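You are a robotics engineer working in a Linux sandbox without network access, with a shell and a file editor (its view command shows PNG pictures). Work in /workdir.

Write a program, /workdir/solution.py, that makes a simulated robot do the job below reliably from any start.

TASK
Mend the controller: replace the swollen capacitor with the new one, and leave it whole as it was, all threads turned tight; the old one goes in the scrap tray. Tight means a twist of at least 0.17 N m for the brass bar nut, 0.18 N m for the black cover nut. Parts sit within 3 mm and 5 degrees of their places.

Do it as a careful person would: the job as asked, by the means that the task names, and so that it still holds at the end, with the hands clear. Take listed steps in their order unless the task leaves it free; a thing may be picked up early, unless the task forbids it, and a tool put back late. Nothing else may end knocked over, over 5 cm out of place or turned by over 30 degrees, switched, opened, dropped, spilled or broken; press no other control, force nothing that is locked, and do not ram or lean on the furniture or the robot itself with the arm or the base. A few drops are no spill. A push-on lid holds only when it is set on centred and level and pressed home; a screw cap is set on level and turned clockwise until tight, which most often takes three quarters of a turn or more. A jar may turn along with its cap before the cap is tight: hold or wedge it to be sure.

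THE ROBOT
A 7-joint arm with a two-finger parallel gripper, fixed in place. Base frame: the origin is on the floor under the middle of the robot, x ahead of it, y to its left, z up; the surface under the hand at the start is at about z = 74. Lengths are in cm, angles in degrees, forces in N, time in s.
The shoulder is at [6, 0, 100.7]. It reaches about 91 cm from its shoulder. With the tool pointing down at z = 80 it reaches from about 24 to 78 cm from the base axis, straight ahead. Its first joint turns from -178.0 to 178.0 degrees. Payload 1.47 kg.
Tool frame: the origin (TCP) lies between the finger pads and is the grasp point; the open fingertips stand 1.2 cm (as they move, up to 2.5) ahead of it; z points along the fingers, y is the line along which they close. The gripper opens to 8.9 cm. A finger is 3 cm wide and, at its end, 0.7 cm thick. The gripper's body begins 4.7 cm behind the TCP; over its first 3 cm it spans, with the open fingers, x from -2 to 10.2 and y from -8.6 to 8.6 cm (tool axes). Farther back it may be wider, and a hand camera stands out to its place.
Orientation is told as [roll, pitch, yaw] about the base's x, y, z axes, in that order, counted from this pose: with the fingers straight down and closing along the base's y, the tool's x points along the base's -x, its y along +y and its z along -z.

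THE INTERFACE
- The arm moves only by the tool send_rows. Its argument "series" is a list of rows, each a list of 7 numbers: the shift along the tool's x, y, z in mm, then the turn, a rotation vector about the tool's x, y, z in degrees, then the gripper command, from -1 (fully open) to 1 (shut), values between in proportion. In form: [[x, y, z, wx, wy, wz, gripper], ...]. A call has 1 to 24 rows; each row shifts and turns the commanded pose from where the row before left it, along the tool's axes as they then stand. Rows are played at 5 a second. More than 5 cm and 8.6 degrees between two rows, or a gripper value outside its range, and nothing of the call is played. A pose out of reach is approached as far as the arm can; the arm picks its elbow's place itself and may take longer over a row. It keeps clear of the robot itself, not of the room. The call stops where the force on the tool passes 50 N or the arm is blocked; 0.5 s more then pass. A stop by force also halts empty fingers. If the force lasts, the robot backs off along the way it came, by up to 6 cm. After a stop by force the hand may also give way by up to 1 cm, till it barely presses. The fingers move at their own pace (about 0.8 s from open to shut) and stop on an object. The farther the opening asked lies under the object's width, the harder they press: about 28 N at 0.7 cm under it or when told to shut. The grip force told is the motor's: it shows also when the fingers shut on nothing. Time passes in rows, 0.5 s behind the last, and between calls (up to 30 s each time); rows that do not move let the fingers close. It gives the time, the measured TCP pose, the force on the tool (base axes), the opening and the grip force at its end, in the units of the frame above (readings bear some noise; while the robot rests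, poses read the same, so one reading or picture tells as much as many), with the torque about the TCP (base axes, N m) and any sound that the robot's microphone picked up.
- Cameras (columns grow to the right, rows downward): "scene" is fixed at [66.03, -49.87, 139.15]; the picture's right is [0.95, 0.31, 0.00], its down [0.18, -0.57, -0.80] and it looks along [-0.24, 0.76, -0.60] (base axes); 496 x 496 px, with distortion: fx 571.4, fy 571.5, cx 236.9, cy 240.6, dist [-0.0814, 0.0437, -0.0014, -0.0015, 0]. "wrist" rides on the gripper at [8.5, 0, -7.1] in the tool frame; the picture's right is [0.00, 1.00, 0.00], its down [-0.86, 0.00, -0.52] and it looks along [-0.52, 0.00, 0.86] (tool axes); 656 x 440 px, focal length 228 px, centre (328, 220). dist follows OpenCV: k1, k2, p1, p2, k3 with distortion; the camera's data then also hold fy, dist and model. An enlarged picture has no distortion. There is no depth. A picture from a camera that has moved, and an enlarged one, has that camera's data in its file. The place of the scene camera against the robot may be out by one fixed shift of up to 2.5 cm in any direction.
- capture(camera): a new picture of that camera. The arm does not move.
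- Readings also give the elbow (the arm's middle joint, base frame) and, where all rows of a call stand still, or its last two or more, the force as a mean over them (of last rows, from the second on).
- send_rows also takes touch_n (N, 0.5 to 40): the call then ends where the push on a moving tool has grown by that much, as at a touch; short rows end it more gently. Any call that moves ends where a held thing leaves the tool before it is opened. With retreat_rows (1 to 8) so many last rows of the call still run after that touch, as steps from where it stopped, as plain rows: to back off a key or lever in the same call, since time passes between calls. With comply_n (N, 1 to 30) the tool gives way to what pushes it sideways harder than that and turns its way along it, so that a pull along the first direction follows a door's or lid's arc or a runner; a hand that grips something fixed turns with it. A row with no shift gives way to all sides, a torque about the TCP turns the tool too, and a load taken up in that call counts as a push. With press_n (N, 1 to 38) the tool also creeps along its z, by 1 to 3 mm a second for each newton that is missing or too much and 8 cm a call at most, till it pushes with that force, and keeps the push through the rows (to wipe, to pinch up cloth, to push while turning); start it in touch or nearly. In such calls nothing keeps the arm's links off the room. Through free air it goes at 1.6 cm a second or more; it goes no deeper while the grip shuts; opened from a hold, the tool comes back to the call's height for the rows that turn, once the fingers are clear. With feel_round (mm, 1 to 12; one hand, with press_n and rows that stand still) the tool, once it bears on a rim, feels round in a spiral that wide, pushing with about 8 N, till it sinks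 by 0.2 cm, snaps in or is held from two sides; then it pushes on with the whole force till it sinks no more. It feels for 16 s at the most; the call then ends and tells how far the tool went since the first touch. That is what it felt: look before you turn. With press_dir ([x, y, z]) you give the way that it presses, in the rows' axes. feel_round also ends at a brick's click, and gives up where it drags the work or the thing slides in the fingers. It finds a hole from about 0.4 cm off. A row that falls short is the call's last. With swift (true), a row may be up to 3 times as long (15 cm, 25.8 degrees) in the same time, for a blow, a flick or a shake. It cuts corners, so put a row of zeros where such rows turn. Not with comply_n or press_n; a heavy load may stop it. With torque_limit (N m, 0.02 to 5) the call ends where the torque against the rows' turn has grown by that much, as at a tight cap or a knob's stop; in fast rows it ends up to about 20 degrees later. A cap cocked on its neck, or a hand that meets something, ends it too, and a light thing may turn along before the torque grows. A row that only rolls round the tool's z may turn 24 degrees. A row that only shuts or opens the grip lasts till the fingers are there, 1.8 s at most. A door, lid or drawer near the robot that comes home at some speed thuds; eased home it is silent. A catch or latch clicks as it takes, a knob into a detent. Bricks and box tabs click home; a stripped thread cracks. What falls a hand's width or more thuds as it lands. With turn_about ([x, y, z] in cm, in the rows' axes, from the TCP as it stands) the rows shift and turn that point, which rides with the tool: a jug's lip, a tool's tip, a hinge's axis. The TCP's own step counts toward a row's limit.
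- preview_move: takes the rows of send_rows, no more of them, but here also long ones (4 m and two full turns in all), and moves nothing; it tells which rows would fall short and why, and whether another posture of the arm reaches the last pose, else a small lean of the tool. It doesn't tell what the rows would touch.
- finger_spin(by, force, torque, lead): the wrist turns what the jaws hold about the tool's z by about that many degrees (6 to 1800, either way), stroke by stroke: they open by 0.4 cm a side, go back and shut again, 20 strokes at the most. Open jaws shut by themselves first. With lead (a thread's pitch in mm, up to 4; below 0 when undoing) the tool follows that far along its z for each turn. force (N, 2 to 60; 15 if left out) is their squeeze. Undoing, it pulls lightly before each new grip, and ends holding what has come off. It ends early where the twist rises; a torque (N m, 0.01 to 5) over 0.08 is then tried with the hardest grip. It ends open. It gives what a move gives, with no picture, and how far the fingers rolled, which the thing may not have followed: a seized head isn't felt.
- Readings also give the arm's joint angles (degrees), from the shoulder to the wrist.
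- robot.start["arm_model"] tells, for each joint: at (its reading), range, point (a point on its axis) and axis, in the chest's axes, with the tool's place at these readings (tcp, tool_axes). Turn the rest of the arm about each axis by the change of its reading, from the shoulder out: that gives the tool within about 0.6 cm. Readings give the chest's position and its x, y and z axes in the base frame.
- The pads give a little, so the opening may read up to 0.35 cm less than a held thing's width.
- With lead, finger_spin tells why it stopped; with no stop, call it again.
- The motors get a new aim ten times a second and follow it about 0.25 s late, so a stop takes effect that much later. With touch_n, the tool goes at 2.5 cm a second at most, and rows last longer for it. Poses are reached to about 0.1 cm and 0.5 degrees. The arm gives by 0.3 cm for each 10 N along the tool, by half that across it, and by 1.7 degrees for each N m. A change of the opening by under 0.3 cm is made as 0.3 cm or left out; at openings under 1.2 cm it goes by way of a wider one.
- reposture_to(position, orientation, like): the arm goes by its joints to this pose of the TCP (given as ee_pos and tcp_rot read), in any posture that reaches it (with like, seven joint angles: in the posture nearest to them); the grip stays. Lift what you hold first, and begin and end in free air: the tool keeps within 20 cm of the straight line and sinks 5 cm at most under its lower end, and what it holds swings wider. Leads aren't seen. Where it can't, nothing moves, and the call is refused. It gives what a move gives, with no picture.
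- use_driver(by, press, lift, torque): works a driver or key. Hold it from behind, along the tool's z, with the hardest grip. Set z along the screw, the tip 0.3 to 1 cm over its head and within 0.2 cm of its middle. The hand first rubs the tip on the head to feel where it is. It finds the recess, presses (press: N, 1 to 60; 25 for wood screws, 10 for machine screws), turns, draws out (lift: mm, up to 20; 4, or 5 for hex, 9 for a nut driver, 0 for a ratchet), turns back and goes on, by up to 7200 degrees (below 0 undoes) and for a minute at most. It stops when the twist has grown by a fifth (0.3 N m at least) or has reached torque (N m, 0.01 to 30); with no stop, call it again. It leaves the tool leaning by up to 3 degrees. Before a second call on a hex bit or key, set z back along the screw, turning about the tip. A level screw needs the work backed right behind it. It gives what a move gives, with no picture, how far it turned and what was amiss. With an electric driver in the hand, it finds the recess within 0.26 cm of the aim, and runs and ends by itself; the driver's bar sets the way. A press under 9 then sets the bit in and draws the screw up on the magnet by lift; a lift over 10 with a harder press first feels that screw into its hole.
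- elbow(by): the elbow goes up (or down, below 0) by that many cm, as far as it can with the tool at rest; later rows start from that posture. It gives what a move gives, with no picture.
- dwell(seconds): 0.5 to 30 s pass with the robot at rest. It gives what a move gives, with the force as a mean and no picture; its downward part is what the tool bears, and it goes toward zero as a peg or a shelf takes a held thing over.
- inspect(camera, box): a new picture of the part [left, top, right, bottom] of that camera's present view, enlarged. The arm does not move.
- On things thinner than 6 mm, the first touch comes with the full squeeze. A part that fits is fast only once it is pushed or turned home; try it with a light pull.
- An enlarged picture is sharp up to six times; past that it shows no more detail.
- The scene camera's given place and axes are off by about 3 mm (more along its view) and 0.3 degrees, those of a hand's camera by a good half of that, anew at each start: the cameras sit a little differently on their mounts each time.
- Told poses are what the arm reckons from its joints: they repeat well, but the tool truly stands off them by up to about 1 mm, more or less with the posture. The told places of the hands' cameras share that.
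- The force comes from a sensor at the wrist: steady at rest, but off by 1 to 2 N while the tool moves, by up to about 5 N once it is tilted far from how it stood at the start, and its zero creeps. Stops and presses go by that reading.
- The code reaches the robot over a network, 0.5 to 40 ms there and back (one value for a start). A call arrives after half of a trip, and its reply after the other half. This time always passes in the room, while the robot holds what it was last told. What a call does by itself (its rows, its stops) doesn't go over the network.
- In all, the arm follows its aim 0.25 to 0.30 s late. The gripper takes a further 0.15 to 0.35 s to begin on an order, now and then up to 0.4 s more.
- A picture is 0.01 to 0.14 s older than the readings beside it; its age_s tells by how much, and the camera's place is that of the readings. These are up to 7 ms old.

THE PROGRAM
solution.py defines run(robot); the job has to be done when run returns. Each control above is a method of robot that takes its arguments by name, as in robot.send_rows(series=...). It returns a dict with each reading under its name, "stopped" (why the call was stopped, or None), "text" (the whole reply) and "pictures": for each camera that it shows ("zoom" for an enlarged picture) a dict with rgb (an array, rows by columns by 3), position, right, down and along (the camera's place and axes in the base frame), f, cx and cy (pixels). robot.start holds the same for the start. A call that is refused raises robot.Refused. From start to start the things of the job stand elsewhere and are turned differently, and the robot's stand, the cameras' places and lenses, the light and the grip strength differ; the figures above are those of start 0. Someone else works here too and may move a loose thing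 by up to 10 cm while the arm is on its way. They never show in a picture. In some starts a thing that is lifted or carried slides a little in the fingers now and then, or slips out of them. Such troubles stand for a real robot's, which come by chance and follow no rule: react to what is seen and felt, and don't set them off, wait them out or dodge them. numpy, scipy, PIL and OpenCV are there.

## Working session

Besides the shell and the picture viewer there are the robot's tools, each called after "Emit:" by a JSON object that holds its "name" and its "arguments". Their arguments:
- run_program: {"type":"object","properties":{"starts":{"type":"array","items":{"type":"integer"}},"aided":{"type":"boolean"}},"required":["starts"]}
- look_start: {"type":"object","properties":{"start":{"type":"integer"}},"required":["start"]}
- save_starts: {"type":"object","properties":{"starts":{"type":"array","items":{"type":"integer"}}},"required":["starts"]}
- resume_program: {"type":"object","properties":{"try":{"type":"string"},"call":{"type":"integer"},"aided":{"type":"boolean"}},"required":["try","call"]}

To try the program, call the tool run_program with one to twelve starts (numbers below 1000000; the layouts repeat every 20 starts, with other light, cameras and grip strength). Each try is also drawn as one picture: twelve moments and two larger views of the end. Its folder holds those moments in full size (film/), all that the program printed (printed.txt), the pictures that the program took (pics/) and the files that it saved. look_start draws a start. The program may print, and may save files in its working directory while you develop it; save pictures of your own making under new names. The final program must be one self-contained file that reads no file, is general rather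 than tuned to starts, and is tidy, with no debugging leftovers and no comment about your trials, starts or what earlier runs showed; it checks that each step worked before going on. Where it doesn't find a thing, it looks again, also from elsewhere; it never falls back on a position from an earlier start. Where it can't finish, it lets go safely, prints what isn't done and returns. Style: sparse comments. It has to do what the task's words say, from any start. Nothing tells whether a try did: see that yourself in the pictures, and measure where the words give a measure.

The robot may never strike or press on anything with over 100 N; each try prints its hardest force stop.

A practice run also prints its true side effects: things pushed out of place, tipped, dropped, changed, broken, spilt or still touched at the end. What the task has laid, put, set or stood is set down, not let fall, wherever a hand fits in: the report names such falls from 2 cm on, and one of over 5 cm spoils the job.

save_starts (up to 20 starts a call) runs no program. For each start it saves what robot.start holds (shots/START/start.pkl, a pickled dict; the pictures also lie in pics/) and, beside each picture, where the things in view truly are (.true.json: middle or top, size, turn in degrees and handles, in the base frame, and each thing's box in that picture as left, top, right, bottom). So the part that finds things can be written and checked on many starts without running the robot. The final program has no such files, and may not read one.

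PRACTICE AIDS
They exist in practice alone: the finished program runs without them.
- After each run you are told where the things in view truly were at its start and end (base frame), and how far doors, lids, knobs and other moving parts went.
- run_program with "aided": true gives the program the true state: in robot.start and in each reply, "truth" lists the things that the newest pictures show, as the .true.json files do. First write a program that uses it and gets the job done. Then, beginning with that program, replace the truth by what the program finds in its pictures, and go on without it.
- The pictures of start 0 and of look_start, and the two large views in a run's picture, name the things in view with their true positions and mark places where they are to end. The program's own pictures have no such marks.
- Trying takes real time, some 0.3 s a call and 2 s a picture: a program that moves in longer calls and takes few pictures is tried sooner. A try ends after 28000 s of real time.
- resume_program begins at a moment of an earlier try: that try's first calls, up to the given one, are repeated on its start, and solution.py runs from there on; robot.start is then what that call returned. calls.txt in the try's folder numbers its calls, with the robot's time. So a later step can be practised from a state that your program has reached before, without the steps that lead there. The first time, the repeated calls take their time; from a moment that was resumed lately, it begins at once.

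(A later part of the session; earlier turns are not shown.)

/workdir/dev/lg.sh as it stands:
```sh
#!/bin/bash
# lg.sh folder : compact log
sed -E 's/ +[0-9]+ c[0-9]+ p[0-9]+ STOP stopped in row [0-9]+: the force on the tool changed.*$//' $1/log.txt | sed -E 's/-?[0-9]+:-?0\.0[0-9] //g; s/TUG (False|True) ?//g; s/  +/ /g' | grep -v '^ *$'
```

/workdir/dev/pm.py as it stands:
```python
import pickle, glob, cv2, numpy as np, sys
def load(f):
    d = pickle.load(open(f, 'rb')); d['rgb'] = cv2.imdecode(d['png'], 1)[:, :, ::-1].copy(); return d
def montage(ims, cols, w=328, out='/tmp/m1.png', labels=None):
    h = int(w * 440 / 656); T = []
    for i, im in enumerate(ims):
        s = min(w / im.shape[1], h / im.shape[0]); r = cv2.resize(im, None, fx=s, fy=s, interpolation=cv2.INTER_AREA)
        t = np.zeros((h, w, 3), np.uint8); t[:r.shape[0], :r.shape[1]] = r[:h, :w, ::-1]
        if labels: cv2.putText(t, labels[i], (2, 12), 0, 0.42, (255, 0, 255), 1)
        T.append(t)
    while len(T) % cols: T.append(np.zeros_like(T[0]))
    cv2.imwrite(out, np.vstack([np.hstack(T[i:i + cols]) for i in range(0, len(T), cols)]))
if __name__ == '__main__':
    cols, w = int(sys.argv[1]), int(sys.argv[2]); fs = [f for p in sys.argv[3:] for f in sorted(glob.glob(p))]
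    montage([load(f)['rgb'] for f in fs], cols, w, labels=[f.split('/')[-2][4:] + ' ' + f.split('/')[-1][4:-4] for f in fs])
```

```bash
cd /workdir && sed -n 1,40p dev/rv.py; awk '$1>=374 && $1<=382' runs/032_start304/joints.txt | cut -c1-220; echo; awk '$1>=410 && $1<=417' runs/032_start304/joints.txt | cut -c1-220; echo;  awk '$1>=445 && $1<=454' runs/032_start304/joints.txt | cut -c1-220; echo; awk '$1>=482 && $1<=489' runs/032_start304/joints.txt | cut -c1-220; python dev/rv.py 32 304:41,43,45,46
```

```text
# replay pictures of harness runs
import sys, pickle, glob, time; sys.path.insert(0,'/workdir/dev')
from pm import load, montage
exec(open('/workdir/dev/clean.py').read())
np.set_printoptions(precision=2,suppress=True,linewidth=200)
NAMES = {'cover': 'controller cover', 'chassis': 'controller chassis', 'cover nut': 'black cover nut', 'bar nut': 'brass bar nut','clamp bar': 'red clamp bar', 'swollen capacitor': 'swollen capacitor', 'new capacitor': 'new capacitor', 'scrap tray': 'scrap tray'}
def pic(run,st,n): return load(f'/workdir/runs/{run:03d}_start{st}/{n:03d}.pkl')
def kit_of(d):
    k=Kit()
    for p in k.parts:
        n='leaflet' if p.name=='bench' and 'leaflet' in d['parts'] else p.name
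        if n in d['parts']: p.place,p.state=d['parts'][n]
    return k
def part_of(k,name): return [p for p in k.parts if p.name==name][0]
def view_of(d,k,part):
    load_=d['load'] and part_of(k,d['load'])
    sc=[*k.bodies(part,load_),(finger_solids(d['width']),d['tool'])]
    if load_ not in (None,part): sc.append((load_.solids,d['tool']@d['hold']))
    return View(d,d['tool'][:3,:3]@d['mount'],1.0,sc)
def draw(view,bodies,gamma=0.75):
    im=(255*(view.rgb/255.)**gamma).astype('u1')
    for (S,P),c in zip(bodies,[(0,255,0),(255,0,255),(0,255,255),(255,0,0)]*4):
        for u in view.project(view.outline(S,P)[0]): cv2.circle(im,(int(u[0]*16),int(u[1]*16)),14,c,-1,cv2.LINE_AA,4)
    return im
def show(items,cols=4,w=420):
    montage([(255*(pic(*i)['rgb']/255.)**.8).astype('u1') for i in items],cols,w,labels=[f'{i[1]} p{i[2]}' for i in items])
if __name__=='__main__' and sys.argv[0].endswith('rv.py'):
    run=int(sys.argv[1]); show([(run,int(a.split(':')[0]),int(n)) for a in sys.argv[2:] for n in a.split(':')[1].split(',')])
375 send_rows [40.0, 16.35, 86.62] [0.0, 0.0, -40.2] [25.8, -8.8, -0.2, 144.6, 0.0, 44.2, -114.1] 8.88 [0.4, -0.5, -0.2] [0.08, 0.06, 0.0]
376 send_rows [33.4, 22.1, 86.61] [-53.7, -9.0, 2.4] [44.8, 19.8, 16.2, 118.2, -34.2, 92.1, -100.7] 8.88 [0.2, -0.2, 0.2] [0.04, 0.02, 0.0]
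377 send_rows [33.38, 22.14, 86.6] [-53.7, -9.0, 2.4] [44.8, 19.8, 16.2, 118.2, -34.2, 92.1, -100.7] 2.28 [0.2, -0.1, -0.2] [-0.01, 0.02, -0.01]
378 send_rows [33.41, 22.05, 85.87] [-53.7, -9.0, 2.4] [44.8, 20.5, 16.2, 118.5, -34.4, 91.3, -100.2] 2.28 [0.6, 0.0, -0.1] [0.0, 0.05, -0.05]
379 send_rows [33.32, 22.08, 79.41] [-53.5, -9.0, 2.4] [44.8, 28.8, 15.4, 118.8, -36.9, 84.7, -95.0] 2.28 [0.5, 0.0, 1.2] [0.11, 0.03, -0.03]
380 send_rows [33.32, 22.12, 79.41] [-53.5, -9.0, 2.4] [44.8, 28.8, 15.4, 118.7, -36.9, 84.7, -95.0] 2.28 [0.4, -0.2, 1.6] [0.11, 0.02, -0.01]
381 send_rows [33.37, 22.04, 79.42] [-53.6, -8.9, 2.4] [44.8, 28.8, 15.4, 118.7, -36.9, 84.8, -95.1] 2.28 [0.0, 0.1, 0.6] [0.05, 0.03, 0.01]
382 send_rows [33.25, 22.03, 87.78] [-53.7, -8.9, 2.4] [44.0, 18.2, 17.3, 118.3, -33.9, 93.4, -101.4] 2.28 [0.2, -0.3, 0.1] [0.04, 0.03, 0.0]

411 send_rows [40.0, 16.36, 88.11] [-0.2, -0.1, -40.3] [18.6, -10.5, 7.1, 143.4, 1.5, 47.3, -115.1] 8.85 [0.8, -0.4, -0.2] [0.06, 0.1, 0.0]
412 send_rows [36.55, 21.35, 88.1] [-52.6, 0.0, -9.7] [35.1, 25.4, 17.7, 106.1, -28.0, 99.9, -107.5] 8.85 [0.9, -0.5, -0.2] [0.03, 0.07, -0.09]
413 send_rows [36.53, 21.36, 88.08] [-52.7, 0.0, -9.7] [35.2, 25.4, 17.7, 106.1, -28.0, 99.9, -107.5] 2.25 [0.8, -0.4, 0.0] [0.04, 0.06, -0.09]
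414 send_rows [36.53, 21.28, 81.76] [-52.5, 0.0, -9.7] [35.1, 32.0, 17.1, 107.7, -29.6, 92.8, -103.7] 2.19 [0.6, -0.8, 1.7] [0.12, 0.03, -0.08]
415 send_rows [36.54, 21.3, 81.75] [-52.4, 0.0, -9.7] [35.1, 32.0, 17.2, 107.7, -29.6, 92.8, -103.7] 2.19 [0.4, -0.7, 2.1] [0.12, 0.02, -0.08]
416 send_rows [36.54, 21.3, 81.75] [-52.5, 0.0, -9.7] [35.1, 32.0, 17.2, 107.6, -29.6, 92.8, -103.7] 2.19 [0.2, -0.7, 2.2] [0.14, 0.01, -0.05]
417 send_rows [36.52, 21.29, 87.99] [-52.6, 0.0, -9.7] [34.6, 25.5, 18.3, 106.3, -28.1, 99.8, -107.3] 2.25 [0.5, -0.6, -0.2] [0.03, 0.05, -0.07]

446 send_rows [40.12, 16.31, 88.12] [0.3, 0.0, -40.4] [21.1, -10.7, 4.3, 143.7, 1.2, 46.6, -115.1] 8.88 [0.7, -0.7, -0.3] [0.11, 0.1, 0.01]
447 send_rows [35.24, 21.58, 88.08] [-52.8, 0.2, -9.5] [37.6, 24.3, 16.2, 107.6, -26.5, 99.5, -107.1] 8.88 [0.7, -0.7, 0.1] [0.06, 0.06, -0.09]
448 send_rows [35.19, 21.55, 88.04] [-52.8, 0.2, -9.5] [37.6, 24.2, 16.2, 107.7, -26.4, 99.4, -107.1] 2.31 [0.7, -0.6, 0.0] [0.05, 0.06, -0.08]
449 send_rows [35.17, 21.41, 80.99] [-52.9, 0.2, -9.5] [37.5, 31.8, 15.6, 109.3, -28.3, 91.6, -103.0] 2.31 [0.7, -0.7, 0.1] [0.06, 0.06, -0.09]
450 send_rows [35.22, 21.59, 79.62] [-52.5, 0.0, -9.4] [37.6, 33.5, 15.5, 109.2, -28.8, 90.0, -102.1] 2.31 [1.3, 0.3, 2.0] [0.04, 0.06, -0.1]
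451 send_rows [35.13, 21.52, 78.89] [-52.5, 0.0, -9.3] [37.6, 34.2, 15.4, 109.5, -29.1, 89.1, -101.7] 2.37 [1.1, 0.9, 2.4] [0.07, 0.03, -0.07]
452 send_rows [35.14, 21.54, 78.93] [-52.8, 0.3, -9.3] [37.6, 34.4, 15.5, 109.1, -29.0, 89.5, -102.0] 2.37 [1.1, 0.4, 2.4] [0.09, 0.03, -0.07]
453 send_rows [35.14, 21.48, 78.9] [-52.8, 0.3, -9.3] [37.6, 34.5, 15.5, 109.2, -29.1, 89.5, -101.9] 2.37 [1.3, 1.0, 2.4] [0.05, 0.02, -0.09]
454 send_rows [35.2, 21.41, 88.06] [-52.9, 0.4, -9.3] [36.6, 24.2, 17.2, 108.0, -26.8, 99.5, -107.1] 2.31 [0.9, -0.7, 0.2] [0.07, 0.08, -0.12]

483 send_rows [35.85, 16.97, 84.27] [49.0, 0.2, -5.8] [79.6, -50.4, -86.9, 167.2, -4.3, 16.5, -175.6] 8.88 [1.0, -0.8, 0.2] [0.06, 0.1, 0.12]
484 send_rows [35.87, 16.96, 84.27] [49.0, 0.2, -5.8] [79.6, -50.3, -86.8, 167.2, -4.2, 16.5, -175.6] 3.24 [1.0, -0.8, -0.1] [0.08, 0.09, 0.12]
485 send_rows [35.9, 16.94, 81.89] [48.7, -0.1, -5.7] [85.2, -50.5, -95.1, 167.0, -8.2, 12.2, -176.5] 3.24 [0.8, -0.8, 0.2] [0.06, 0.07, 0.1]
486 send_rows [35.85, 16.92, 78.27] [48.4, 0.2, -5.6] [92.8, -57.7, -113.2, 163.2, -41.2, 9.6, -157.6] 3.24 [1.3, -0.1, 1.0] [0.1, 0.09, 0.13]
487 send_rows [35.86, 16.91, 78.28] [48.7, 0.3, -5.6] [92.7, -57.9, -113.1, 163.2, -40.1, 9.8, -158.8] 3.24 [0.7, -1.0, 0.8] [0.09, 0.11, 0.13]
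488 send_rows [35.86, 16.91, 78.29] [48.7, 0.3, -5.6] [92.6, -57.9, -113.2, 163.2, -40.2, 9.8, -158.8] 3.24 [0.8, -1.0, 0.6] [0.07, 0.11, 0.13]
489 send_rows [35.73, 16.86, 101.91] [48.6, 0.2, -5.6] [71.3, -73.2, -58.0, 155.9, -20.7, 48.5, -137.3] 3.24 [1.0, -0.9, -0.1] [0.09, 0.1, 0.12]
```

View /tmp/m1.png

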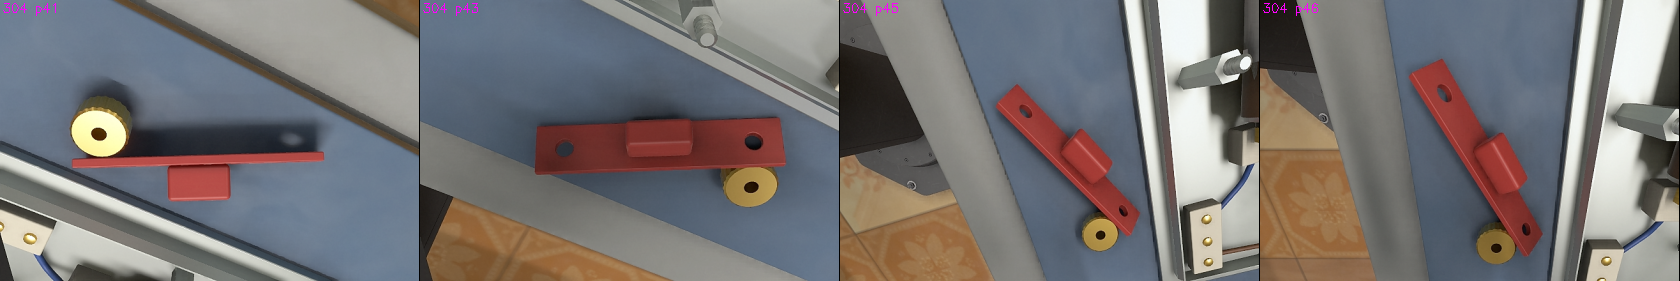

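```bash
cd /workdir && for d in runs/0{20,21,22,23,24,25,26,27,28,29,30,31,32}_*; do [ -f $d/log.txt ] || continue; i=$(grep -c INJECT $d/log.txt); s=$(grep -c "slipped out" $d/log.txt); [ "$s" -gt "$i" ] && echo "$d inject $i slips $s" && grep -E "INJECT|slipped out" $d/log.txt | sed -E 's/.* ([0-9]+ c[0-9]+ p[0-9]+ (INJECT|TROUBLE))/\1/' | cut -c1-150; done; ls runs | wc -l
```

```text
runs/023_start5 inject 0 slips 1
268 c142 p23 TROUBLE the cover slipped out < attempt put_aside carry set_down travel go play
runs/024_start114 inject 0 slips 1
214 c113 p19 TROUBLE the cover nut slipped out < carry set_down travel glide feel go play
runs/026_start101 inject 4 slips 5
275 c152 p26 TROUBLE the cover slipped out < carry set_down travel glide feel go play
324 c178 p32 INJECT drop ('cover', False) 7 9
330 c182 p32 TROUBLE the cover slipped out < attempt put_aside carry set_down travel go play
590 c359 p45 INJECT drop ('clamp bar', False) 5 11
595 c363 p45 TROUBLE the clamp bar slipped out < attempt put_aside carry set_down travel go play
896 c530 p78 INJECT drop ('bar nut', True) 3 7
901 c534 p78 TROUBLE the bar nut slipped out < fit screw_on start_thread set_down travel go play
1520 c947 p131 INJECT drop ('cover nut', True) 7 24
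1526 c951 p131 TROUBLE the cover nut slipped out < fit screw_on start_thread set_down travel go play
runs/027_start106 inject 5 slips 6
285 c154 p26 INJECT drop ('cover', False) 3 9
290 c158 p26 TROUBLE the cover slipped out < attempt put_aside carry set_down travel go play
337 c183 p32 TROUBLE the cover slipped out < carry set_down travel glide feel go play
660 c399 p53 INJECT drop ('clamp bar', False) 4 11
666 c403 p53 TROUBLE the clamp bar slipped out < attempt put_aside carry set_down travel go play
813 c477 p69 INJECT drop ('swollen capacitor', False) 0 12
818 c481 p69 TROUBLE the swollen capacitor slipped out < scrap locate spot view_of travel go play
1086 c605 p98 INJECT drop ('clamp bar', True) 0 11
1090 c609 p98 TROUBLE the clamp bar slipped out < attempt fit carry set_down travel go play
1508 c909 p124 INJECT drop ('cover nut', True) 0 24
1513 c913 p124 TROUBLE the cover nut slipped out < fit screw_on start_thread set_down travel go play
runs/027_start114 inject 5 slips 6
227 c124 p22 TROUBLE the cover nut slipped out < carry set_down travel glide feel go play
297 c158 p29 INJECT drop ('cover', False) 8 9
303 c162 p29 TROUBLE the cover slipped out < attempt put_aside carry set_down travel go play
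620 c375 p47 INJECT drop ('swollen capacitor', False) 1 12
625 c379 p47 TROUBLE the swollen capacitor slipped out < scrap locate spot view_of travel go play
747 c438 p59 INJECT drop ('new capacitor', True) 7 10
753 c442 p59 TROUBLE the new capacitor slipped out < attempt fit carry set_down travel go play
2088 c1114 p193 INJECT drop ('cover', True) 5 10
2094 c1118 p193 TROUBLE the cover slipped out < attempt fit carry set_down travel go play
2272 c1221 p215 INJECT drop ('cover nut', True) 23 24
2281 c1225 p215 TROUBLE the cover nut slipped out < fit screw_on start_thread set_down travel go play
runs/030_start201 inject 0 slips 1
754 c445 p60 TROUBLE the new capacitor slipped out < carry set_down travel glide feel go play
runs/030_start218 inject 0 slips 1
567 c331 p36 TROUBLE the clamp bar slipped out < attempt put_aside carry set_down travel go play
runs/032_start312 inject 6 slips 7
355 c166 p29 INJECT drop ('cover', False) 6 9
360 c170 p29 TROUBLE the cover slipped out < attempt put_aside carry set_down travel go play
661 c372 p47 INJECT drop ('bar nut', False) 1 6
666 c376 p47 TROUBLE the bar nut slipped out < attempt put_aside carry set_down travel go play
1321 c682 p112 INJECT drop ('swollen capacitor', False) 7 12
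1327 c686 p112 TROUBLE the swollen capacitor slipped out < scrap locate spot view_of travel go play
1533 c768 p130 INJECT drop ('new capacitor', True) 7 9
1540 c772 p130 TROUBLE the new capacitor slipped out < attempt fit carry set_down travel go play
1805 c875 p153 TROUBLE the new capacitor slipped out < carry set_down travel glide feel go play
2351 c1084 p194 INJECT drop ('clamp bar', True) 7 11
2357 c1088 p194 TROUBLE the clamp bar slipped out < attempt fit carry set_down travel go play
3197 c1482 p275 INJECT drop ('bar nut', True) 4 8
3202 c1486 p275 TROUBLE the bar nut slipped out < fit screw_on start_thread set_down travel go play
runs/032_start317 inject 3 slips 5
543 c314 p34 INJECT drop ('bar nut', False) 1 4
548 c318 p34 TROUBLE the bar nut slipped out < attempt put_aside carry set_down travel go play
747 c402 p50 TROUBLE the bar nut slipped out < attempt put_aside turn_nut_over set_down travel go play
1220 c609 p96 INJECT drop ('clamp bar', False) 7 11
1227 c613 p96 TROUBLE the clamp bar slipped out < attempt put_aside carry set_down travel go play
1474 c733 p120 INJECT drop ('new capacitor', True) 5 9
1479 c737 p120 TROUBLE the new capacitor slipped out < attempt fit carry set_down travel go play
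1888 c905 p156 TROUBLE the new capacitor slipped out < carry set_down travel glide feel go play
93
```

```bash
cd /workdir && for r in "689 697" "724 733" "762 771" "798 807"; do set -- $r; awk -v a=$1 -v b=$2 '$1>=a && $1<=b' runs/032_start310/joints.txt | cut -c1-200; echo; done; python dev/rv.py 32 310:106,108,110,111; cat dev/gb.py /tmp/t8.py
```

```text
690 send_rows [52.76, 27.21, 88.94] [12.7, 2.4, 126.3] [36.2, 27.7, -5.8, 91.1, -0.9, 73.8, 85.2] 8.88 [0.0, -0.3, 0.9] [0.07, -0.01, -0.01]
691 send_rows [52.27, 27.73, 88.88] [15.0, 2.8, 87.7] [38.4, 29.4, -12.3, 89.0, 11.2, 77.0, 115.6] 8.88 [-0.4, -0.7, 0.8] [0.11, -0.08, -0.03]
692 send_rows [52.27, 27.72, 88.88] [15.0, 2.7, 87.7] [38.4, 29.4, -12.3, 89.0, 11.2, 77.0, 115.5] 5.56 [-0.1, -0.6, 0.7] [0.09, -0.03, -0.02]
693 send_rows [52.27, 27.73, 86.03] [15.1, 2.7, 87.8] [38.3, 31.2, -12.0, 91.0, 11.7, 73.3, 114.9] 5.56 [0.5, -0.4, 1.5] [0.07, 0.01, -0.02]
694 send_rows [52.35, 27.75, 82.86] [15.2, 2.7, 87.8] [38.0, 33.8, -11.6, 92.4, 12.4, 69.5, 114.3] 5.6 [-0.4, 0.2, 2.1] [-0.04, 0.05, 0.02]
695 send_rows [52.36, 27.75, 82.86] [15.1, 2.7, 87.8] [38.0, 33.8, -11.6, 92.4, 12.4, 69.5, 114.3] 5.6 [-0.4, 0.2, 2.1] [-0.03, 0.06, 0.01]
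696 send_rows [52.36, 27.75, 82.86] [15.1, 2.7, 87.8] [38.1, 33.8, -11.6, 92.4, 12.3, 69.4, 114.3] 5.6 [-0.2, 0.2, 1.9] [-0.03, 0.09, 0.01]
697 send_rows [52.32, 27.69, 88.09] [15.0, 2.8, 87.7] [38.2, 29.9, -12.0, 89.5, 11.2, 76.0, 115.4] 5.56 [0.5, 0.1, 1.1] [-0.01, 0.03, 0.0]

725 send_rows [52.38, 27.29, 88.9] [3.5, 2.5, 117.3] [35.9, 20.1, -5.2, 103.4, -0.6, 60.2, 94.1] 8.88 [0.2, -0.6, 0.8] [0.11, 0.03, -0.02]
726 send_rows [51.97, 27.77, 88.87] [4.1, 3.0, 85.0] [38.9, 21.1, -8.8, 102.0, 3.6, 62.2, 123.8] 8.88 [0.4, 0.1, 0.6] [0.01, 0.05, 0.0]
727 send_rows [51.97, 27.75, 88.87] [4.1, 3.0, 85.1] [38.9, 21.1, -8.8, 102.0, 3.5, 62.3, 123.7] 5.56 [0.3, -0.1, 0.7] [0.02, 0.04, 0.0]
728 send_rows [51.92, 27.76, 85.41] [4.5, 2.9, 85.1] [38.5, 23.8, -8.5, 104.0, 4.3, 57.9, 123.2] 5.56 [0.3, 0.0, 1.2] [0.03, 0.02, 0.0]
729 send_rows [51.83, 27.79, 83.39] [4.5, 3.0, 85.1] [38.5, 25.5, -8.3, 105.1, 4.6, 55.2, 123.0] 5.6 [-1.0, 0.5, 1.5] [-0.05, 0.07, 0.01]
730 send_rows [51.76, 27.87, 83.15] [4.9, 3.0, 85.2] [38.4, 25.8, -8.1, 104.9, 4.8, 55.2, 122.8] 5.64 [-2.5, -0.3, 1.2] [0.07, 0.13, -0.01]
731 send_rows [51.74, 27.89, 83.14] [4.8, 3.0, 85.3] [38.5, 25.9, -8.1, 104.9, 4.7, 55.2, 122.9] 5.64 [-2.8, 0.2, 2.0] [0.05, 0.03, -0.01]
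732 send_rows [51.76, 27.87, 83.14] [4.6, 3.2, 84.9] [38.7, 25.8, -8.3, 105.1, 4.5, 55.0, 123.5] 5.64 [-4.3, 0.4, 2.1] [0.0, 0.1, -0.01]
733 send_rows [51.85, 27.82, 86.93] [4.2, 3.1, 84.8] [38.8, 22.5, -8.7, 103.2, 3.8, 59.8, 123.9] 5.56 [0.0, -0.2, 1.1] [0.04, -0.01, -0.01]

763 send_rows [55.1, 24.38, 93.85] [0.3, -0.2, -48.8] [25.2, 16.0, 1.3, 101.5, -0.5, 62.1, -104.4] 8.88 [-0.7, -0.7, 1.0] [0.12, -0.09, 0.01]
764 send_rows [53.24, 28.03, 93.73] [18.3, 1.7, 133.4] [45.9, 33.7, -18.7, 75.4, 4.0, 89.8, 74.8] 8.88 [-0.1, -0.7, 0.4] [0.13, -0.03, 0.0]
765 send_rows [52.8, 28.93, 93.8] [22.8, 2.6, 89.2] [43.3, 38.7, -24.6, 68.6, 21.2, 98.1, 110.7] 8.88 [-0.3, -0.3, 1.3] [0.06, -0.12, -0.01]
766 send_rows [52.79, 28.93, 93.81] [22.8, 2.5, 89.3] [43.3, 38.7, -24.6, 68.6, 21.2, 98.1, 110.7] 5.56 [-0.2, -0.4, 1.1] [0.08, -0.09, -0.02]
767 send_rows [52.73, 29.0, 86.24] [22.3, 2.3, 89.7] [44.4, 41.0, -23.6, 77.5, 22.0, 86.8, 108.3] 5.56 [0.3, 0.2, 1.2] [-0.01, -0.03, 0.02]
768 send_rows [52.84, 28.98, 82.34] [22.5, 2.2, 89.6] [43.9, 43.8, -22.7, 79.3, 22.9, 82.5, 107.4] 5.56 [1.0, 0.4, 1.3] [-0.06, 0.01, 0.04]
769 send_rows [52.84, 28.98, 82.34] [22.5, 2.2, 89.6] [43.9, 43.8, -22.6, 79.3, 22.9, 82.5, 107.4] 5.56 [0.8, 0.2, 1.9] [-0.04, -0.09, 0.04]
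770 send_rows [52.75, 29.02, 82.36] [22.5, 2.2, 89.6] [44.0, 43.6, -22.6, 79.6, 22.9, 82.4, 107.4] 5.56 [0.0, -0.2, 1.9] [0.01, -0.05, 0.02]
771 send_rows [52.74, 28.89, 93.77] [22.4, 2.2, 89.5] [42.7, 37.7, -23.2, 70.0, 20.3, 96.8, 110.7] 5.56 [-0.2, -0.3, 1.2] [0.05, -0.08, -0.01]

799 send_rows [55.0, 24.38, 93.95] [0.0, 0.0, -48.8] [22.5, 16.1, 4.5, 101.2, -1.4, 62.8, -103.8] 8.88 [-0.2, -0.2, 1.1] [0.03, -0.03, 0.0]
800 send_rows [52.72, 27.67, 93.93] [8.9, -10.2, 123.0] [37.6, 23.8, -13.3, 89.5, 14.4, 78.1, 76.8] 8.88 [-0.2, -0.5, 1.0] [0.07, -0.07, -0.02]
801 send_rows [52.22, 28.35, 93.93] [10.9, -12.2, 83.7] [42.7, 18.2, -20.0, 99.7, 23.8, 68.6, 108.7] 8.88 [0.1, -0.3, 0.9] [0.03, -0.01, 0.0]
802 send_rows [52.22, 28.35, 93.96] [10.8, -12.2, 83.7] [42.7, 18.2, -20.0, 99.7, 23.7, 68.5, 108.7] 5.56 [-0.4, -0.4, 1.3] [0.02, -0.09, -0.01]
803 send_rows [52.17, 28.43, 85.9] [11.0, -11.7, 83.7] [42.0, 24.0, -18.2, 105.0, 27.1, 58.7, 104.6] 5.56 [-0.1, -0.3, 1.3] [0.0, -0.05, 0.01]
804 send_rows [52.28, 28.4, 83.36] [11.1, -11.7, 83.7] [41.4, 26.5, -17.3, 105.6, 28.5, 56.0, 103.0] 5.6 [-0.5, 0.0, 2.5] [-0.05, 0.03, 0.01]
805 send_rows [52.32, 28.38, 83.37] [11.0, -11.9, 83.7] [41.2, 26.5, -17.2, 105.7, 28.7, 55.8, 102.8] 5.6 [-1.1, -0.2, 2.7] [-0.02, -0.02, -0.02]
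806 send_rows [52.24, 28.4, 83.38] [10.9, -11.9, 83.8] [41.3, 26.3, -17.3, 106.0, 28.7, 55.6, 102.8] 5.56 [-0.4, 0.0, 1.3] [-0.02, -0.09, 0.0]
807 send_rows [52.17, 28.39, 105.81] [10.8, -11.9, 83.7] [40.2, 15.6, -18.7, 83.8, 20.5, 85.9, 114.8] 5.56 [-0.1, 0.1, 1.2] [-0.05, -0.03, 0.01]

exec(open('/workdir/dev/xb.py').read())
def fake(run,st,n,name):
    d=pic(run,st,n); k=kit_of(d); p=part_of(k,name); p.put(p.place)
    j=Job.__new__(Job); j.kit=k; h=j.hand=Hand.__new__(Hand); h.kit=k; h.tool=d['tool']; h.joints=[0]*6+[wrist_at(h.tool)]; h.failures=[]
    class O:
        frames=lambda s,P: np.ones(len(P),bool); coloured=lambda s,c,P: np.ones(len(P),bool)
    j.overviews=[O()]
    return j,k,p,h
def tell(k,p,tool,w):
    c=k.chassis.place; P=apply(tool,hand_points(w+1.1)); D=k.relief(p).depths(P); i=D.argmax()
    return f'{apply(inverse(c),tool[:3,3])} yaw {wrap(yaw_of(tool)-yaw_of(c)):.0f} tilt {tilt_of(tool@TOOL_DOWN):.0f} pen {D[i]:.2f} at {hand_points(w+1.1)[i].round(1)} reach {forearm_span(tool)-LONGEST_SPAN:.1f} j7 {wrist_at(tool):.0f}'
def plan(j,k,p,h,targets=None):
    targets=targets or j.parking_places(p)[0]; t=time.process_time(); g=h.best_grasp(p,targets); t=time.process_time()-t
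    h.hold=inverse(g)@p.place; h.load=p; h.width=w=p.width(h.hold); T=h.best_target(targets)@inverse(h.hold); h.load=None
    print(p.name,p.state,f'w {w:.2f} hold',h.hold[:3,3],f'{t:.0f}s\n   ',tell(k,p,g,w),'\n   ',tell(k,p,T,w))
def trayt(k): return [k.tray.place@pose((0,0,.4),y)@k.old.stance(k.old.attitude) for y in (-90,90)]
exec(open('/workdir/dev/gb.py').read())
for c in [(26,102,143,'new capacitor'),(26,103,136,'clamp bar'),(26,106,53,'clamp bar'),(26,109,68,'new capacitor'),(26,104,95,'swollen capacitor'),(26,104,141,'bar nut'),(26,107,28,'cover nut')]:
    j,k,p,h=fake(*c); plan(j,k,p,h,trayt(k) if p is k.old else None)
print('NOMINAL')
for st in 112,101:
    log=open(f'/workdir/runs/026_start{st}/log.txt').read()
    for n,name in re.findall(r'p(\d+) take (.*?) w ',log):
        j,k,p,h=fake(26,st,int(n),name)
        if p.state=='astray' or (isinstance(p,Nut) and p.state=='seated'): continue
        plan(j,k,p,h,trayt(k) if p is k.old else None if p.state=='seated' else [shifted(k.seat(p),.65*UP*isinstance(p,Nut))@pose(yaw=y) for y in p.yaws])
    break
print('200')
j,k,p,h=fake(30,200,53,'new capacitor'); plan(j,k,p,h)
```

View /tmp/m1.png

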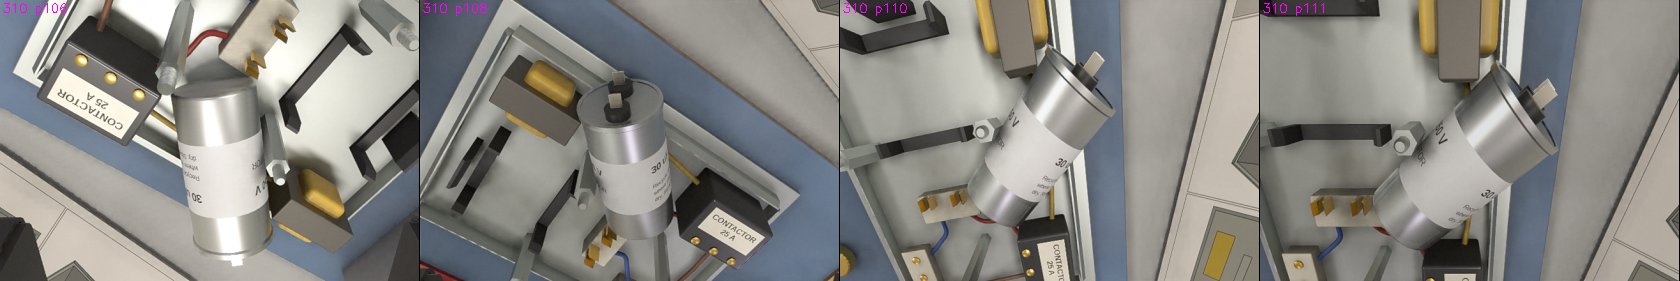

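```bash
cd /workdir && bash dev/lg.sh runs/032_start312 | awk '$1>=1520 && $1<=2340' | grep -v candidates | cut -c1-190; echo; bash dev/lg.sh runs/032_start317 | awk '$1>=1470 && $1<=2200' | grep -v candidates | cut -c1-190
```

```text
 1528 c767 p130 take new capacitor w 4.45 [21.99 4.39 3.82] yaw 0 tilt 6 off [-0.01 0.04 -0.11] 
 1533 c768 p130 INJECT drop ('new capacitor', True) 7 9
 1540 c772 p130 TROUBLE the new capacitor slipped out < attempt fit carry set_down travel go play
 1577 c791 p135 untwist [28.2, 22.5, 2.9, 62.2, -0.9, 95.2, -89.2] 
 1580 c794 p136 examine new capacitor 0.35 at [ 2.99 -1.18 7.85] yaw 0.7 tilt 55 | err [4.43 0.36 2.95] dyaw 28.2 ttilt 62 [45s]
 1632 c810 p141 examine new capacitor 0.90 at [-1.43 -1.51 4.95] yaw -90.3 tilt 105 | err [0.02 0.03 0.05] dyaw 27.2 ttilt 62 [48s]
 1632 c810 p141 accept new capacitor True 0.90 att 60 at [-1.43 -1.51 4.95] yaw -90.3 tilt 105 | err [0.02 0.03 0.05] dyaw 27.2 ttilt 62 
 1665 c814 p142 accept new capacitor True 0.91 att 60 at [-1.45 -1.51 4.95] yaw -90.4 tilt 75 | err [-0. 0.02 0.05] dyaw 27.1 ttilt 62 
 1684 c820 p142 take new capacitor w 4.48 [-5.03 -1.3 5.35] yaw 177 tilt 14 off [0.03 0.01 0.01] 
 1697 c825 p143 check_hold new capacitor 0.53 hold [ 2.78 -0.03 1.32] at [23.08 4.59 6.66] yaw -89.7 tilt 90 | err [ 0.08 -0.04 0.06] dyaw 0.8 ttilt 90 
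 1703 c828 p143 lower True [-1.44 -0.01 -0.04] F [0.9, 0.7, 0.7] [20.18 4.13 6.03] yaw 180 tilt 19 
 1704 c830 p144 check_hold new capacitor 0.55 hold [2.79 0.01 1.33] at [23.12 4.52 4.05] yaw -90.1 tilt 90 | err [ 0.03 -0.04 0.05] dyaw -5.6 ttilt 90 
 1704 c830 p144 TROUBLE the new capacitor did not go down to its place < run attempt fit put_aside carry set_down
 1708 c834 p145 check_hold new capacitor 0.55 hold [ 2.8 -0.02 1.32] at [23.09 4.54 6.6 ] yaw -89.9 tilt 90 | err [ 0.01 -0.02 -0. ] dyaw -5.4 ttilt 90 
 1714 c837 p145 lower True [-1.42 0.03 -0. ] F [1.1, 0.5, 0.5] [20.2 4.09 6.01] yaw 180 tilt 19 
 1715 c839 p146 check_hold new capacitor 0.56 hold [ 2.79 -0.02 1.36] at [23.14 4.51 4.01] yaw -90.0 tilt 90 | err [ 0.06 -0.05 0.01] dyaw -5.5 ttilt 90 
 1715 c839 p146 TROUBLE the new capacitor did not go down to its place < <module> run run attempt empty_hand set_down
 1754 c864 p152 examine new capacitor 0.89 at [22.92 4.45 2.63] yaw -90.0 tilt 80 | err [-0.03 0.03 0.03] dyaw -0.6 ttilt 90 [42s]
 1754 c864 p152 accept new capacitor True 0.89 att -90 at [22.92 4.45 2.63] yaw -90.0 tilt 80 | err [-0.03 0.03 0.03] dyaw -0.6 ttilt 90 
 1789 c868 p153 accept new capacitor True 0.89 att -90 at [22.93 4.43 2.63] yaw -90.0 tilt 80 | err [-0.02 0.01 0.03] dyaw -0.5 ttilt 90 
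 1801 c873 p153 take new capacitor w 4.48 [22.43 4.47 4.11] yaw -0 tilt 15 off [ 0.05 0.04 -0.12] 
 1803 c874 p153 STOP stopped in row 4: the held thing left the tool; the commanded pose is now the measured one [0.4, 0.4, 0.3]
 1805 c875 p153 TROUBLE the new capacitor slipped out < carry set_down travel glide feel go play
 1836 c897 p159 examine new capacitor 0.86 at [22.98 4.59 2.64] yaw -90.0 tilt 87 | err [0.04 0.03 0.04] dyaw -0.5 ttilt 90 [43s]
 1836 c897 p159 accept new capacitor True 0.86 att 90 at [22.98 4.59 2.64] yaw -90.0 tilt 87 | err [0.04 0.03 0.04] dyaw -0.5 ttilt 90 
 1871 c901 p160 accept new capacitor True 0.89 att 90 at [22.99 4.57 2.63] yaw -90.0 tilt 90 | err [0.05 0.02 0.03] dyaw -0.5 ttilt 90 
 1888 c907 p160 take new capacitor w 4.48 [21.89 3.69 4.63] yaw 180 tilt 38 off [0. 0.09 0.02] 
 1893 c911 p161 check_hold new capacitor 0.62 hold [-0.67 0. 2.01] at [23. 4.53 6.66] yaw -90.1 tilt 60 | err [-0.02 0.05 0.06] dyaw -0.6 ttilt 90 
 1901 c915 p161 lower True [-0.03 0.01 0.02] F [0.3, 0.4, 0.2] [22.11 4.72 4.73] yaw 180 tilt 30 
 1902 c917 p162 check_hold new capacitor 0.63 hold [-0.68 -0.03 2.04] at [23.15 4.53 2.66] yaw -90.2 tilt 60 | err [0. 0.04 0.06] dyaw 0.3 ttilt 90 
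 1918 c920 p162 untwist [47.4, 43.0, -47.3, 46.5, 2.3, 89.5, 57.5] 
 1952 c931 p164 untwist [13.2, 32.8, -1.4, 46.4, 0.7, 101.0, -90.3] 
 1970 c944 p168 examine new capacitor 0.89 at [23.15 4.5 2.61] yaw -90.2 tilt 58 | err [-0. 0.01 0.01] dyaw 0.3 ttilt 90 [43s]
 1970 c944 p168 accept new capacitor True 0.89 att 60 at [23.15 4.5 2.61] yaw -90.2 tilt 58 | err [-0. 0.01 0.01] dyaw 0.3 ttilt 90 
 2004 c948 p169 accept new capacitor True 0.88 att 60 at [23.13 4.51 2.6 ] yaw -90.1 tilt 60 | err [-0.02 0.02 0. ] dyaw 0.3 ttilt 90 
 2022 c954 p169 take new capacitor w 4.48 [22.03 3.63 4.59] yaw 180 tilt 38 off [-0.09 -0.05 0.03] 
 2027 c958 p170 check_hold new capacitor 0.61 hold [-0.56 0.02 2.07] at [23.24 4.53 6.77] yaw -90.0 tilt 30 | err [ 0.02 -0.04 0.07] dyaw -0.5 ttilt 90 
 2035 c962 p170 lower True [-0.01 0.01 0.05] F [1.1, -0.2, 1.3] [21.99 4.72 4.74] yaw 180 tilt 30 
 2036 c964 p171 check_hold new capacitor 0.61 hold [-0.56 0.01 2.04] at [23.13 4.51 2.7 ] yaw -89.9 tilt 30 | err [-0.03 0.02 0.1 ] dyaw -0.4 ttilt 90 
 2052 c967 p171 untwist [49.0, 42.5, -48.8, 48.2, 2.7, 89.0, 57.2] 
 2086 c978 p173 untwist [13.5, 31.4, -2.3, 48.7, 1.3, 99.8, -90.7] 
 2104 c991 p177 examine new capacitor 0.89 at [23.23 4.6 2.64] yaw -90.0 tilt 27 | err [0. 0.03 0.04] dyaw -0.6 ttilt 90 [44s]
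 2104 c991 p177 accept new capacitor True 0.89 att 30 at [23.23 4.6 2.64] yaw -90.0 tilt 27 | err [0. 0.03 0.04] dyaw -0.6 ttilt 90 
 2138 c995 p178 accept new capacitor True 0.90 att 30 at [23.22 4.6 2.63] yaw -90.0 tilt 30 | err [-0. 0.03 0.03] dyaw -0.5 ttilt 90 
 2156 c1001 p178 take new capacitor w 4.48 [22.12 3.71 4.62] yaw 180 tilt 38 off [-0.11 0.01 0.04] 
 2161 c1005 p179 check_hold new capacitor 0.65 hold [-0.57 -0.01 2.02] at [23.11 4.52 6.86] yaw -89.9 tilt 1 | err [-0.04 0.03 0.06] dyaw 0.6 ttilt 90 
 2169 c1009 p179 lower True [ 0.02 -0.03 0.05] F [1.0, 0.1, 1.2] [21.99 4.71 4.7 ] yaw -180 tilt 30 
 2170 c1011 p180 check_hold new capacitor 0.64 hold [-0.57 0. 2.04] at [23.11 4.48 2.67] yaw -89.9 tilt 1 | err [0.02 0.06 0.07] dyaw -0.4 ttilt 90 
 2186 c1014 p180 untwist [48.9, 42.8, -49.0, 47.9, 2.7, 89.1, 56.9] 
 2219 c1025 p182 untwist [11.5, 32.7, 1.7, 46.4, -1.0, 100.9, -89.6] 
 2237 c1038 p186 examine new capacitor 0.89 at [23.11 4.44 2.61] yaw -90.1 tilt 1 | err [0.03 0.03 0.01] dyaw -0.6 ttilt 90 [43s]
 2237 c1038 p186 accept new capacitor True 0.89 att 0 at [23.11 4.44 2.61] yaw -90.1 tilt 1 | err [0.03 0.03 0.01] dyaw -0.6 ttilt 90 
 2272 c1042 p187 accept new capacitor True 0.89 att 0 at [23.09 4.48 2.61] yaw -90.0 tilt 0 | err [0. 0.06 0.01] dyaw -0.5 ttilt 90 
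 2276 c1045 p188 accept chassis True 0.77 att 0 at [-0. 0. 5.2] yaw 0.0 tilt 0 | err [ 0.01 0. -0. ] dyaw -0.5 ttilt 0 
 2283 c1049 p189 accept new capacitor True 0.89 att 0 at [23.09 4.5 2.61] yaw -90.0 tilt 0 | err [0.02 0.07 0.01] dyaw -0.5 ttilt 90 
 2293 c1054 p189 take new capacitor w 4.39 [21.99 4.37 3.81] yaw 0 tilt 6 off [ 0.04 0.03 -0.01] 
 2305 c1059 p190 check_hold new capacitor 0.72 hold [-0.48 0. 1.11] at [-3.52 -1.58 8.21] yaw -90.1 tilt 0 | err [-0.08 -0. 0.11] dyaw 0.4 ttilt 90 
 2313 c1063 p190 lower True [0.06 0.02 0.09] F [0.8, 0.5, 0.9] [-4.51 -1.68 4.4 ] yaw 0 tilt 6 
 2314 c1065 p191 check_hold new capacitor 0.71 hold [-0.5 -0.02 1.15] at [-3.41 -1.58 3.26] yaw -89.9 tilt 0 | err [ 0.03 -0. 0.06] dyaw -0.5 ttilt 90 
 2324 c1071 p192 accept new capacitor True 0.93 att 0 at [-3.39 -1.54 3.2 ] yaw -90.0 tilt 0 | err [0.05 0.04 0. ] dyaw -0.5 ttilt 90 
 2324 c1071 p192 attempt =========== fitting the new capacitor True [346s]
 2327 c1074 p193 accept chassis True 0.79 att 0 at [-0. 0. 5.2] yaw 0.0 tilt 0 | err [-0.01 0.01 -0. ] dyaw -0.5 ttilt 0 
 2334 c1078 p194 accept clamp bar True 0.95 att 0 at [ -5.98 -13.97 1. ] yaw 90.2 tilt 0 | err [-0.06 -0.01 0. ] dyaw -0.3 ttilt 0 

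 1474 c733 p120 INJECT drop ('new capacitor', True) 5 9
 1479 c737 p120 TROUBLE the new capacitor slipped out < attempt fit carry set_down travel go play
 1507 c747 p122 untwist [40.8, 20.4, -1.2, 65.4, 0.5, 94.2, -90.5] 
 1523 c759 p126 examine new capacitor 0.87 at [-3.04 -1.76 4.4 ] yaw -113.9 tilt 35 | err [-0.07 0.06 -0.1 ] dyaw 11.2 ttilt 68 [45s]
 1523 c759 p126 accept new capacitor True 0.87 att -30 at [-3.04 -1.76 4.4 ] yaw -113.9 tilt 35 | err [-0.07 0.06 -0.1 ] dyaw 11.2 ttilt 68 
 1556 c763 p127 accept new capacitor True 0.90 att -30 at [-3.06 -1.77 4.4 ] yaw -113.8 tilt 35 | err [-0.09 0.05 -0.1 ] dyaw 11.4 ttilt 68 
 1574 c769 p127 take new capacitor w 4.49 [-4.28 -1.63 6.13] yaw 160 tilt 12 off [-0.02 0. -0.2 ] 
 1586 c774 p128 check_hold new capacitor 0.41 hold [ 0.52 -0.01 2.19] at [23.15 4.58 6.3 ] yaw -89.9 tilt 30 | err [-0.1 0.08 -0.1 ] dyaw -0.7 ttilt 90 
 1594 c778 p128 lower True [0.05 0.05 0.03] F [-0.3, 0.2, 0.4] [22.69 4.17 4.76] yaw -180 tilt 17 
 1595 c780 p129 check_hold new capacitor 0.45 hold [ 0.53 -0.01 2.16] at [23.23 4.53 2.57] yaw -90.0 tilt 30 | err [-0.09 0.11 -0.03] dyaw -0.8 ttilt 90 
 1631 c803 p135 examine new capacitor 0.86 at [23.22 4.5 2.54] yaw -89.6 tilt 28 | err [-0.1 0.08 -0.06] dyaw -0.4 ttilt 90 [45s]
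 1631 c803 p135 accept new capacitor True 0.86 att -30 at [23.22 4.5 2.54] yaw -89.6 tilt 28 | err [-0.1 0.08 -0.06] dyaw -0.4 ttilt 90 
 1666 c807 p136 accept new capacitor True 0.87 att -30 at [23.19 4.51 2.53] yaw -89.7 tilt 30 | err [-0.13 0.08 -0.07] dyaw -0.5 ttilt 90 
 1682 c812 p136 take new capacitor w 4.45 [22.69 4.59 4. ] yaw -180 tilt 15 off [-0.04 -0.04 -0.04] 
 1687 c816 p137 check_hold new capacitor 0.44 hold [-0.48 -0. 1.38] at [23.17 4.58 6.7 ] yaw -89.8 tilt 0 | err [-0. 0.15 -0.1 ] dyaw 0.4 ttilt 90 
 1695 c820 p137 lower True [-0.03 0.04 0.03] F [1.0, 0.1, 0.7] [22.72 3.92 3.82] yaw -180 tilt 31 
 1696 c822 p138 check_hold new capacitor 0.44 hold [-0.47 -0. 1.36] at [23.22 4.57 2.54] yaw -90.0 tilt 0 | err [-0.1 0.15 -0.06] dyaw 0.2 ttilt 90 
 1734 c845 p144 examine new capacitor 0.87 at [23.23 4.61 2.52] yaw -90.0 tilt 162 | err [-0.09 0.04 -0.08] dyaw 0.2 ttilt 90 [41s]
 1734 c845 p144 accept new capacitor True 0.87 att -30 at [23.23 4.61 2.52] yaw -90.0 tilt 162 | err [-0.09 0.04 -0.08] dyaw 0.2 ttilt 90 
 1768 c849 p145 accept new capacitor True 0.89 att -30 at [23.2 4.59 2.52] yaw -90.1 tilt 18 | err [-0.11 0.03 -0.08] dyaw 0.1 ttilt 90 
 1780 c854 p145 take new capacitor w 4.49 [22.69 4.67 3.98] yaw -0 tilt 16 off [-0.01 -0. 0.03] 
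 1785 c858 p146 check_hold new capacitor 0.57 hold [ 0.48 -0.03 1.3 ] at [23.14 4.54 6.72] yaw -89.7 tilt 0 | err [-0.17 0.11 -0.08] dyaw 0.5 ttilt 90 
 1793 c862 p146 lower True [-0.02 0.02 0.09] F [-0.4, -0.4, 0.3] [22.73 4.23 3.92] yaw -0 tilt 21 
 1794 c864 p147 check_hold new capacitor 0.60 hold [ 0.47 -0.02 1.31] at [23.22 4.57 2.58] yaw -90.4 tilt 0 | err [-0.17 0.08 -0.02] dyaw -0.3 ttilt 90 
 1828 c887 p153 examine new capacitor 0.87 at [23.33 4.58 2.49] yaw -90.0 tilt 177 | err [-0.06 0.08 -0.11] dyaw 0.1 ttilt 90 [42s]
 1828 c887 p153 accept new capacitor True 0.87 att 0 at [23.33 4.58 2.49] yaw -90.0 tilt 177 | err [-0.06 0.08 -0.11] dyaw 0.1 ttilt 90 
 1862 c891 p154 accept new capacitor True 0.87 att 0 at [23.3 4.56 2.49] yaw -90.0 tilt 0 | err [-0.09 0.06 -0.11] dyaw 0.1 ttilt 90 
 1866 c894 p155 accept chassis True 0.79 att 0 at [-0. 0. 5.2] yaw 0.0 tilt 0 | err [-0.13 -0.06 -0. ] dyaw 0.1 ttilt 0 
 1873 c898 p156 accept new capacitor True 0.88 att 0 at [23.3 4.56 2.49] yaw -90.0 tilt 0 | err [-0.1 0.05 -0.11] dyaw 0.1 ttilt 90 
 1884 c903 p156 take new capacitor w 4.49 [22.2 4.56 3.69] yaw 0 tilt 0 off [0. 0. 0.05] 
 1886 c904 p156 STOP stopped in row 6: the held thing left the tool; the commanded pose is now the measured one [0.0, 0.1, 0.0]
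 1888 c905 p156 TROUBLE the new capacitor slipped out < carry set_down travel glide feel go play
 1918 c927 p162 examine new capacitor 0.88 at [23.17 4.6 2.53] yaw -90.6 tilt 12 | err [-0.09 0.09 -0.07] dyaw 0.5 ttilt 90 [42s]
 1918 c927 p162 accept new capacitor True 0.88 att 0 at [23.17 4.6 2.53] yaw -90.6 tilt 12 | err [-0.09 0.09 -0.07] dyaw 0.5 ttilt 90 
 1953 c931 p163 accept new capacitor True 0.89 att 0 at [23.15 4.58 2.53] yaw -90.8 tilt 12 | err [-0.11 0.07 -0.07] dyaw 0.4 ttilt 90 
 1965 c936 p163 take new capacitor w 4.45 [23.28 4.5 3.73] yaw -1 tilt 4 off [ 0.09 0.05 -0. ] 
 1969 c940 p164 check_hold new capacitor 0.56 hold [ 0.77 -0. 1.11] at [23.2 4.47 6.67] yaw -90.0 tilt 0 | err [-0.2 0.1 -0.03] dyaw 0.1 ttilt 91 
 1977 c944 p164 lower True [-0.05 0.03 0.12] F [0.1, 0.3, 0.2] [23.38 4.33 3.69] yaw -0 tilt 15 
 1978 c946 p165 check_hold new capacitor 0.56 hold [ 0.78 -0.03 1.12] at [23.22 4.6 2.59] yaw -89.8 tilt 0 | err [-0.18 0.09 -0.01] dyaw 0.3 ttilt 90 
 2014 c969 p171 examine new capacitor 0.87 at [23.33 4.62 2.52] yaw -89.8 tilt 2 | err [-0.07 0.11 -0.08] dyaw 0.4 ttilt 90 [42s]
 2014 c969 p171 accept new capacitor True 0.87 att 0 at [23.33 4.62 2.52] yaw -89.8 tilt 2 | err [-0.07 0.11 -0.08] dyaw 0.4 ttilt 90 
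 2049 c973 p172 accept new capacitor True 0.89 att 0 at [23.32 4.59 2.51] yaw -89.8 tilt 0 | err [-0.09 0.08 -0.09] dyaw 0.3 ttilt 90 
 2053 c976 p173 accept chassis True 0.78 att 0 at [0. 0. 5.2] yaw 0.0 tilt 0 | err [-0.11 -0.05 -0. ] dyaw 0.2 ttilt 0 
 2059 c980 p174 accept new capacitor True 0.89 att 0 at [23.29 4.59 2.51] yaw -89.8 tilt 0 | err [-0.09 0.1 -0.09] dyaw 0.3 ttilt 90 
 2070 c985 p174 take new capacitor w 4.49 [22.19 4.53 3.71] yaw 0 tilt 3 off [-0.06 0.02 0. ] 
 2082 c990 p175 check_hold new capacitor 0.63 hold [-0.47 -0.01 1.22] at [-3.64 -1.47 8.03] yaw -90.0 tilt 0 | err [-0.16 0.01 -0.07] dyaw 0.2 ttilt 90 
 2090 c994 p175 lower True [-0.04 0.05 0.03] F [-0.3, 0.3, 0.1] [-4.48 -1.51 4.44] yaw -0 tilt 3 
 2091 c996 p176 check_hold new capacitor 0.62 hold [-0.44 -0.02 1.25] at [-3.43 -1.47 3.19] yaw -90.0 tilt 0 | err [-0.24 0.01 -0.01] dyaw 0.1 ttilt 90 
 2099 c1002 p177 accept new capacitor True 0.89 att 0 at [-3.39 -1.51 3.2 ] yaw -90.2 tilt 0 | err [-0.13 0.04 -0. ] dyaw -0.0 ttilt 90 
 2099 c1002 p177 attempt =========== fitting the new capacitor True [293s]
 2102 c1005 p178 accept chassis True 0.77 att 0 at [-0. 0. 5.2] yaw 0.0 tilt 0 | err [-0.12 -0.05 -0. ] dyaw 0.2 ttilt 0 
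 2109 c1009 p179 accept clamp bar True 0.95 att 0 at [ -6.08 -14.01 0.95] yaw 90.4 tilt 0 | err [-0.18 0.03 -0.05] dyaw -0.4 ttilt 0 
 2124 c1015 p179 TROUBLE the fingers did not get hold of the clamp bar < attempt fit carry pick take
 2164 c1033 p183 untwist [53.1, 16.6, 2.3, 70.8, -0.4, 92.5, -89.4] 
 2172 c1040 p185 examine clamp bar 0.94 at [-10.32 -10.84 0.97] yaw -94.5 tilt 1 | err [-0.13 0.01 -0.03] dyaw -0.3 ttilt 0 [18s]
 2172 c1040 p185 accept clamp bar True 0.94 att 0 at [-10.32 -10.84 0.97] yaw -94.5 tilt 1 | err [-0.13 0.01 -0.03] dyaw -0.3 ttilt 0 
 2193 c1044 p186 accept clamp bar True 0.95 att 0 at [-10.36 -10.84 0.97] yaw 85.5 tilt 0 | err [-0.17 0.01 -0.03] dyaw -0.3 ttilt 0 
```

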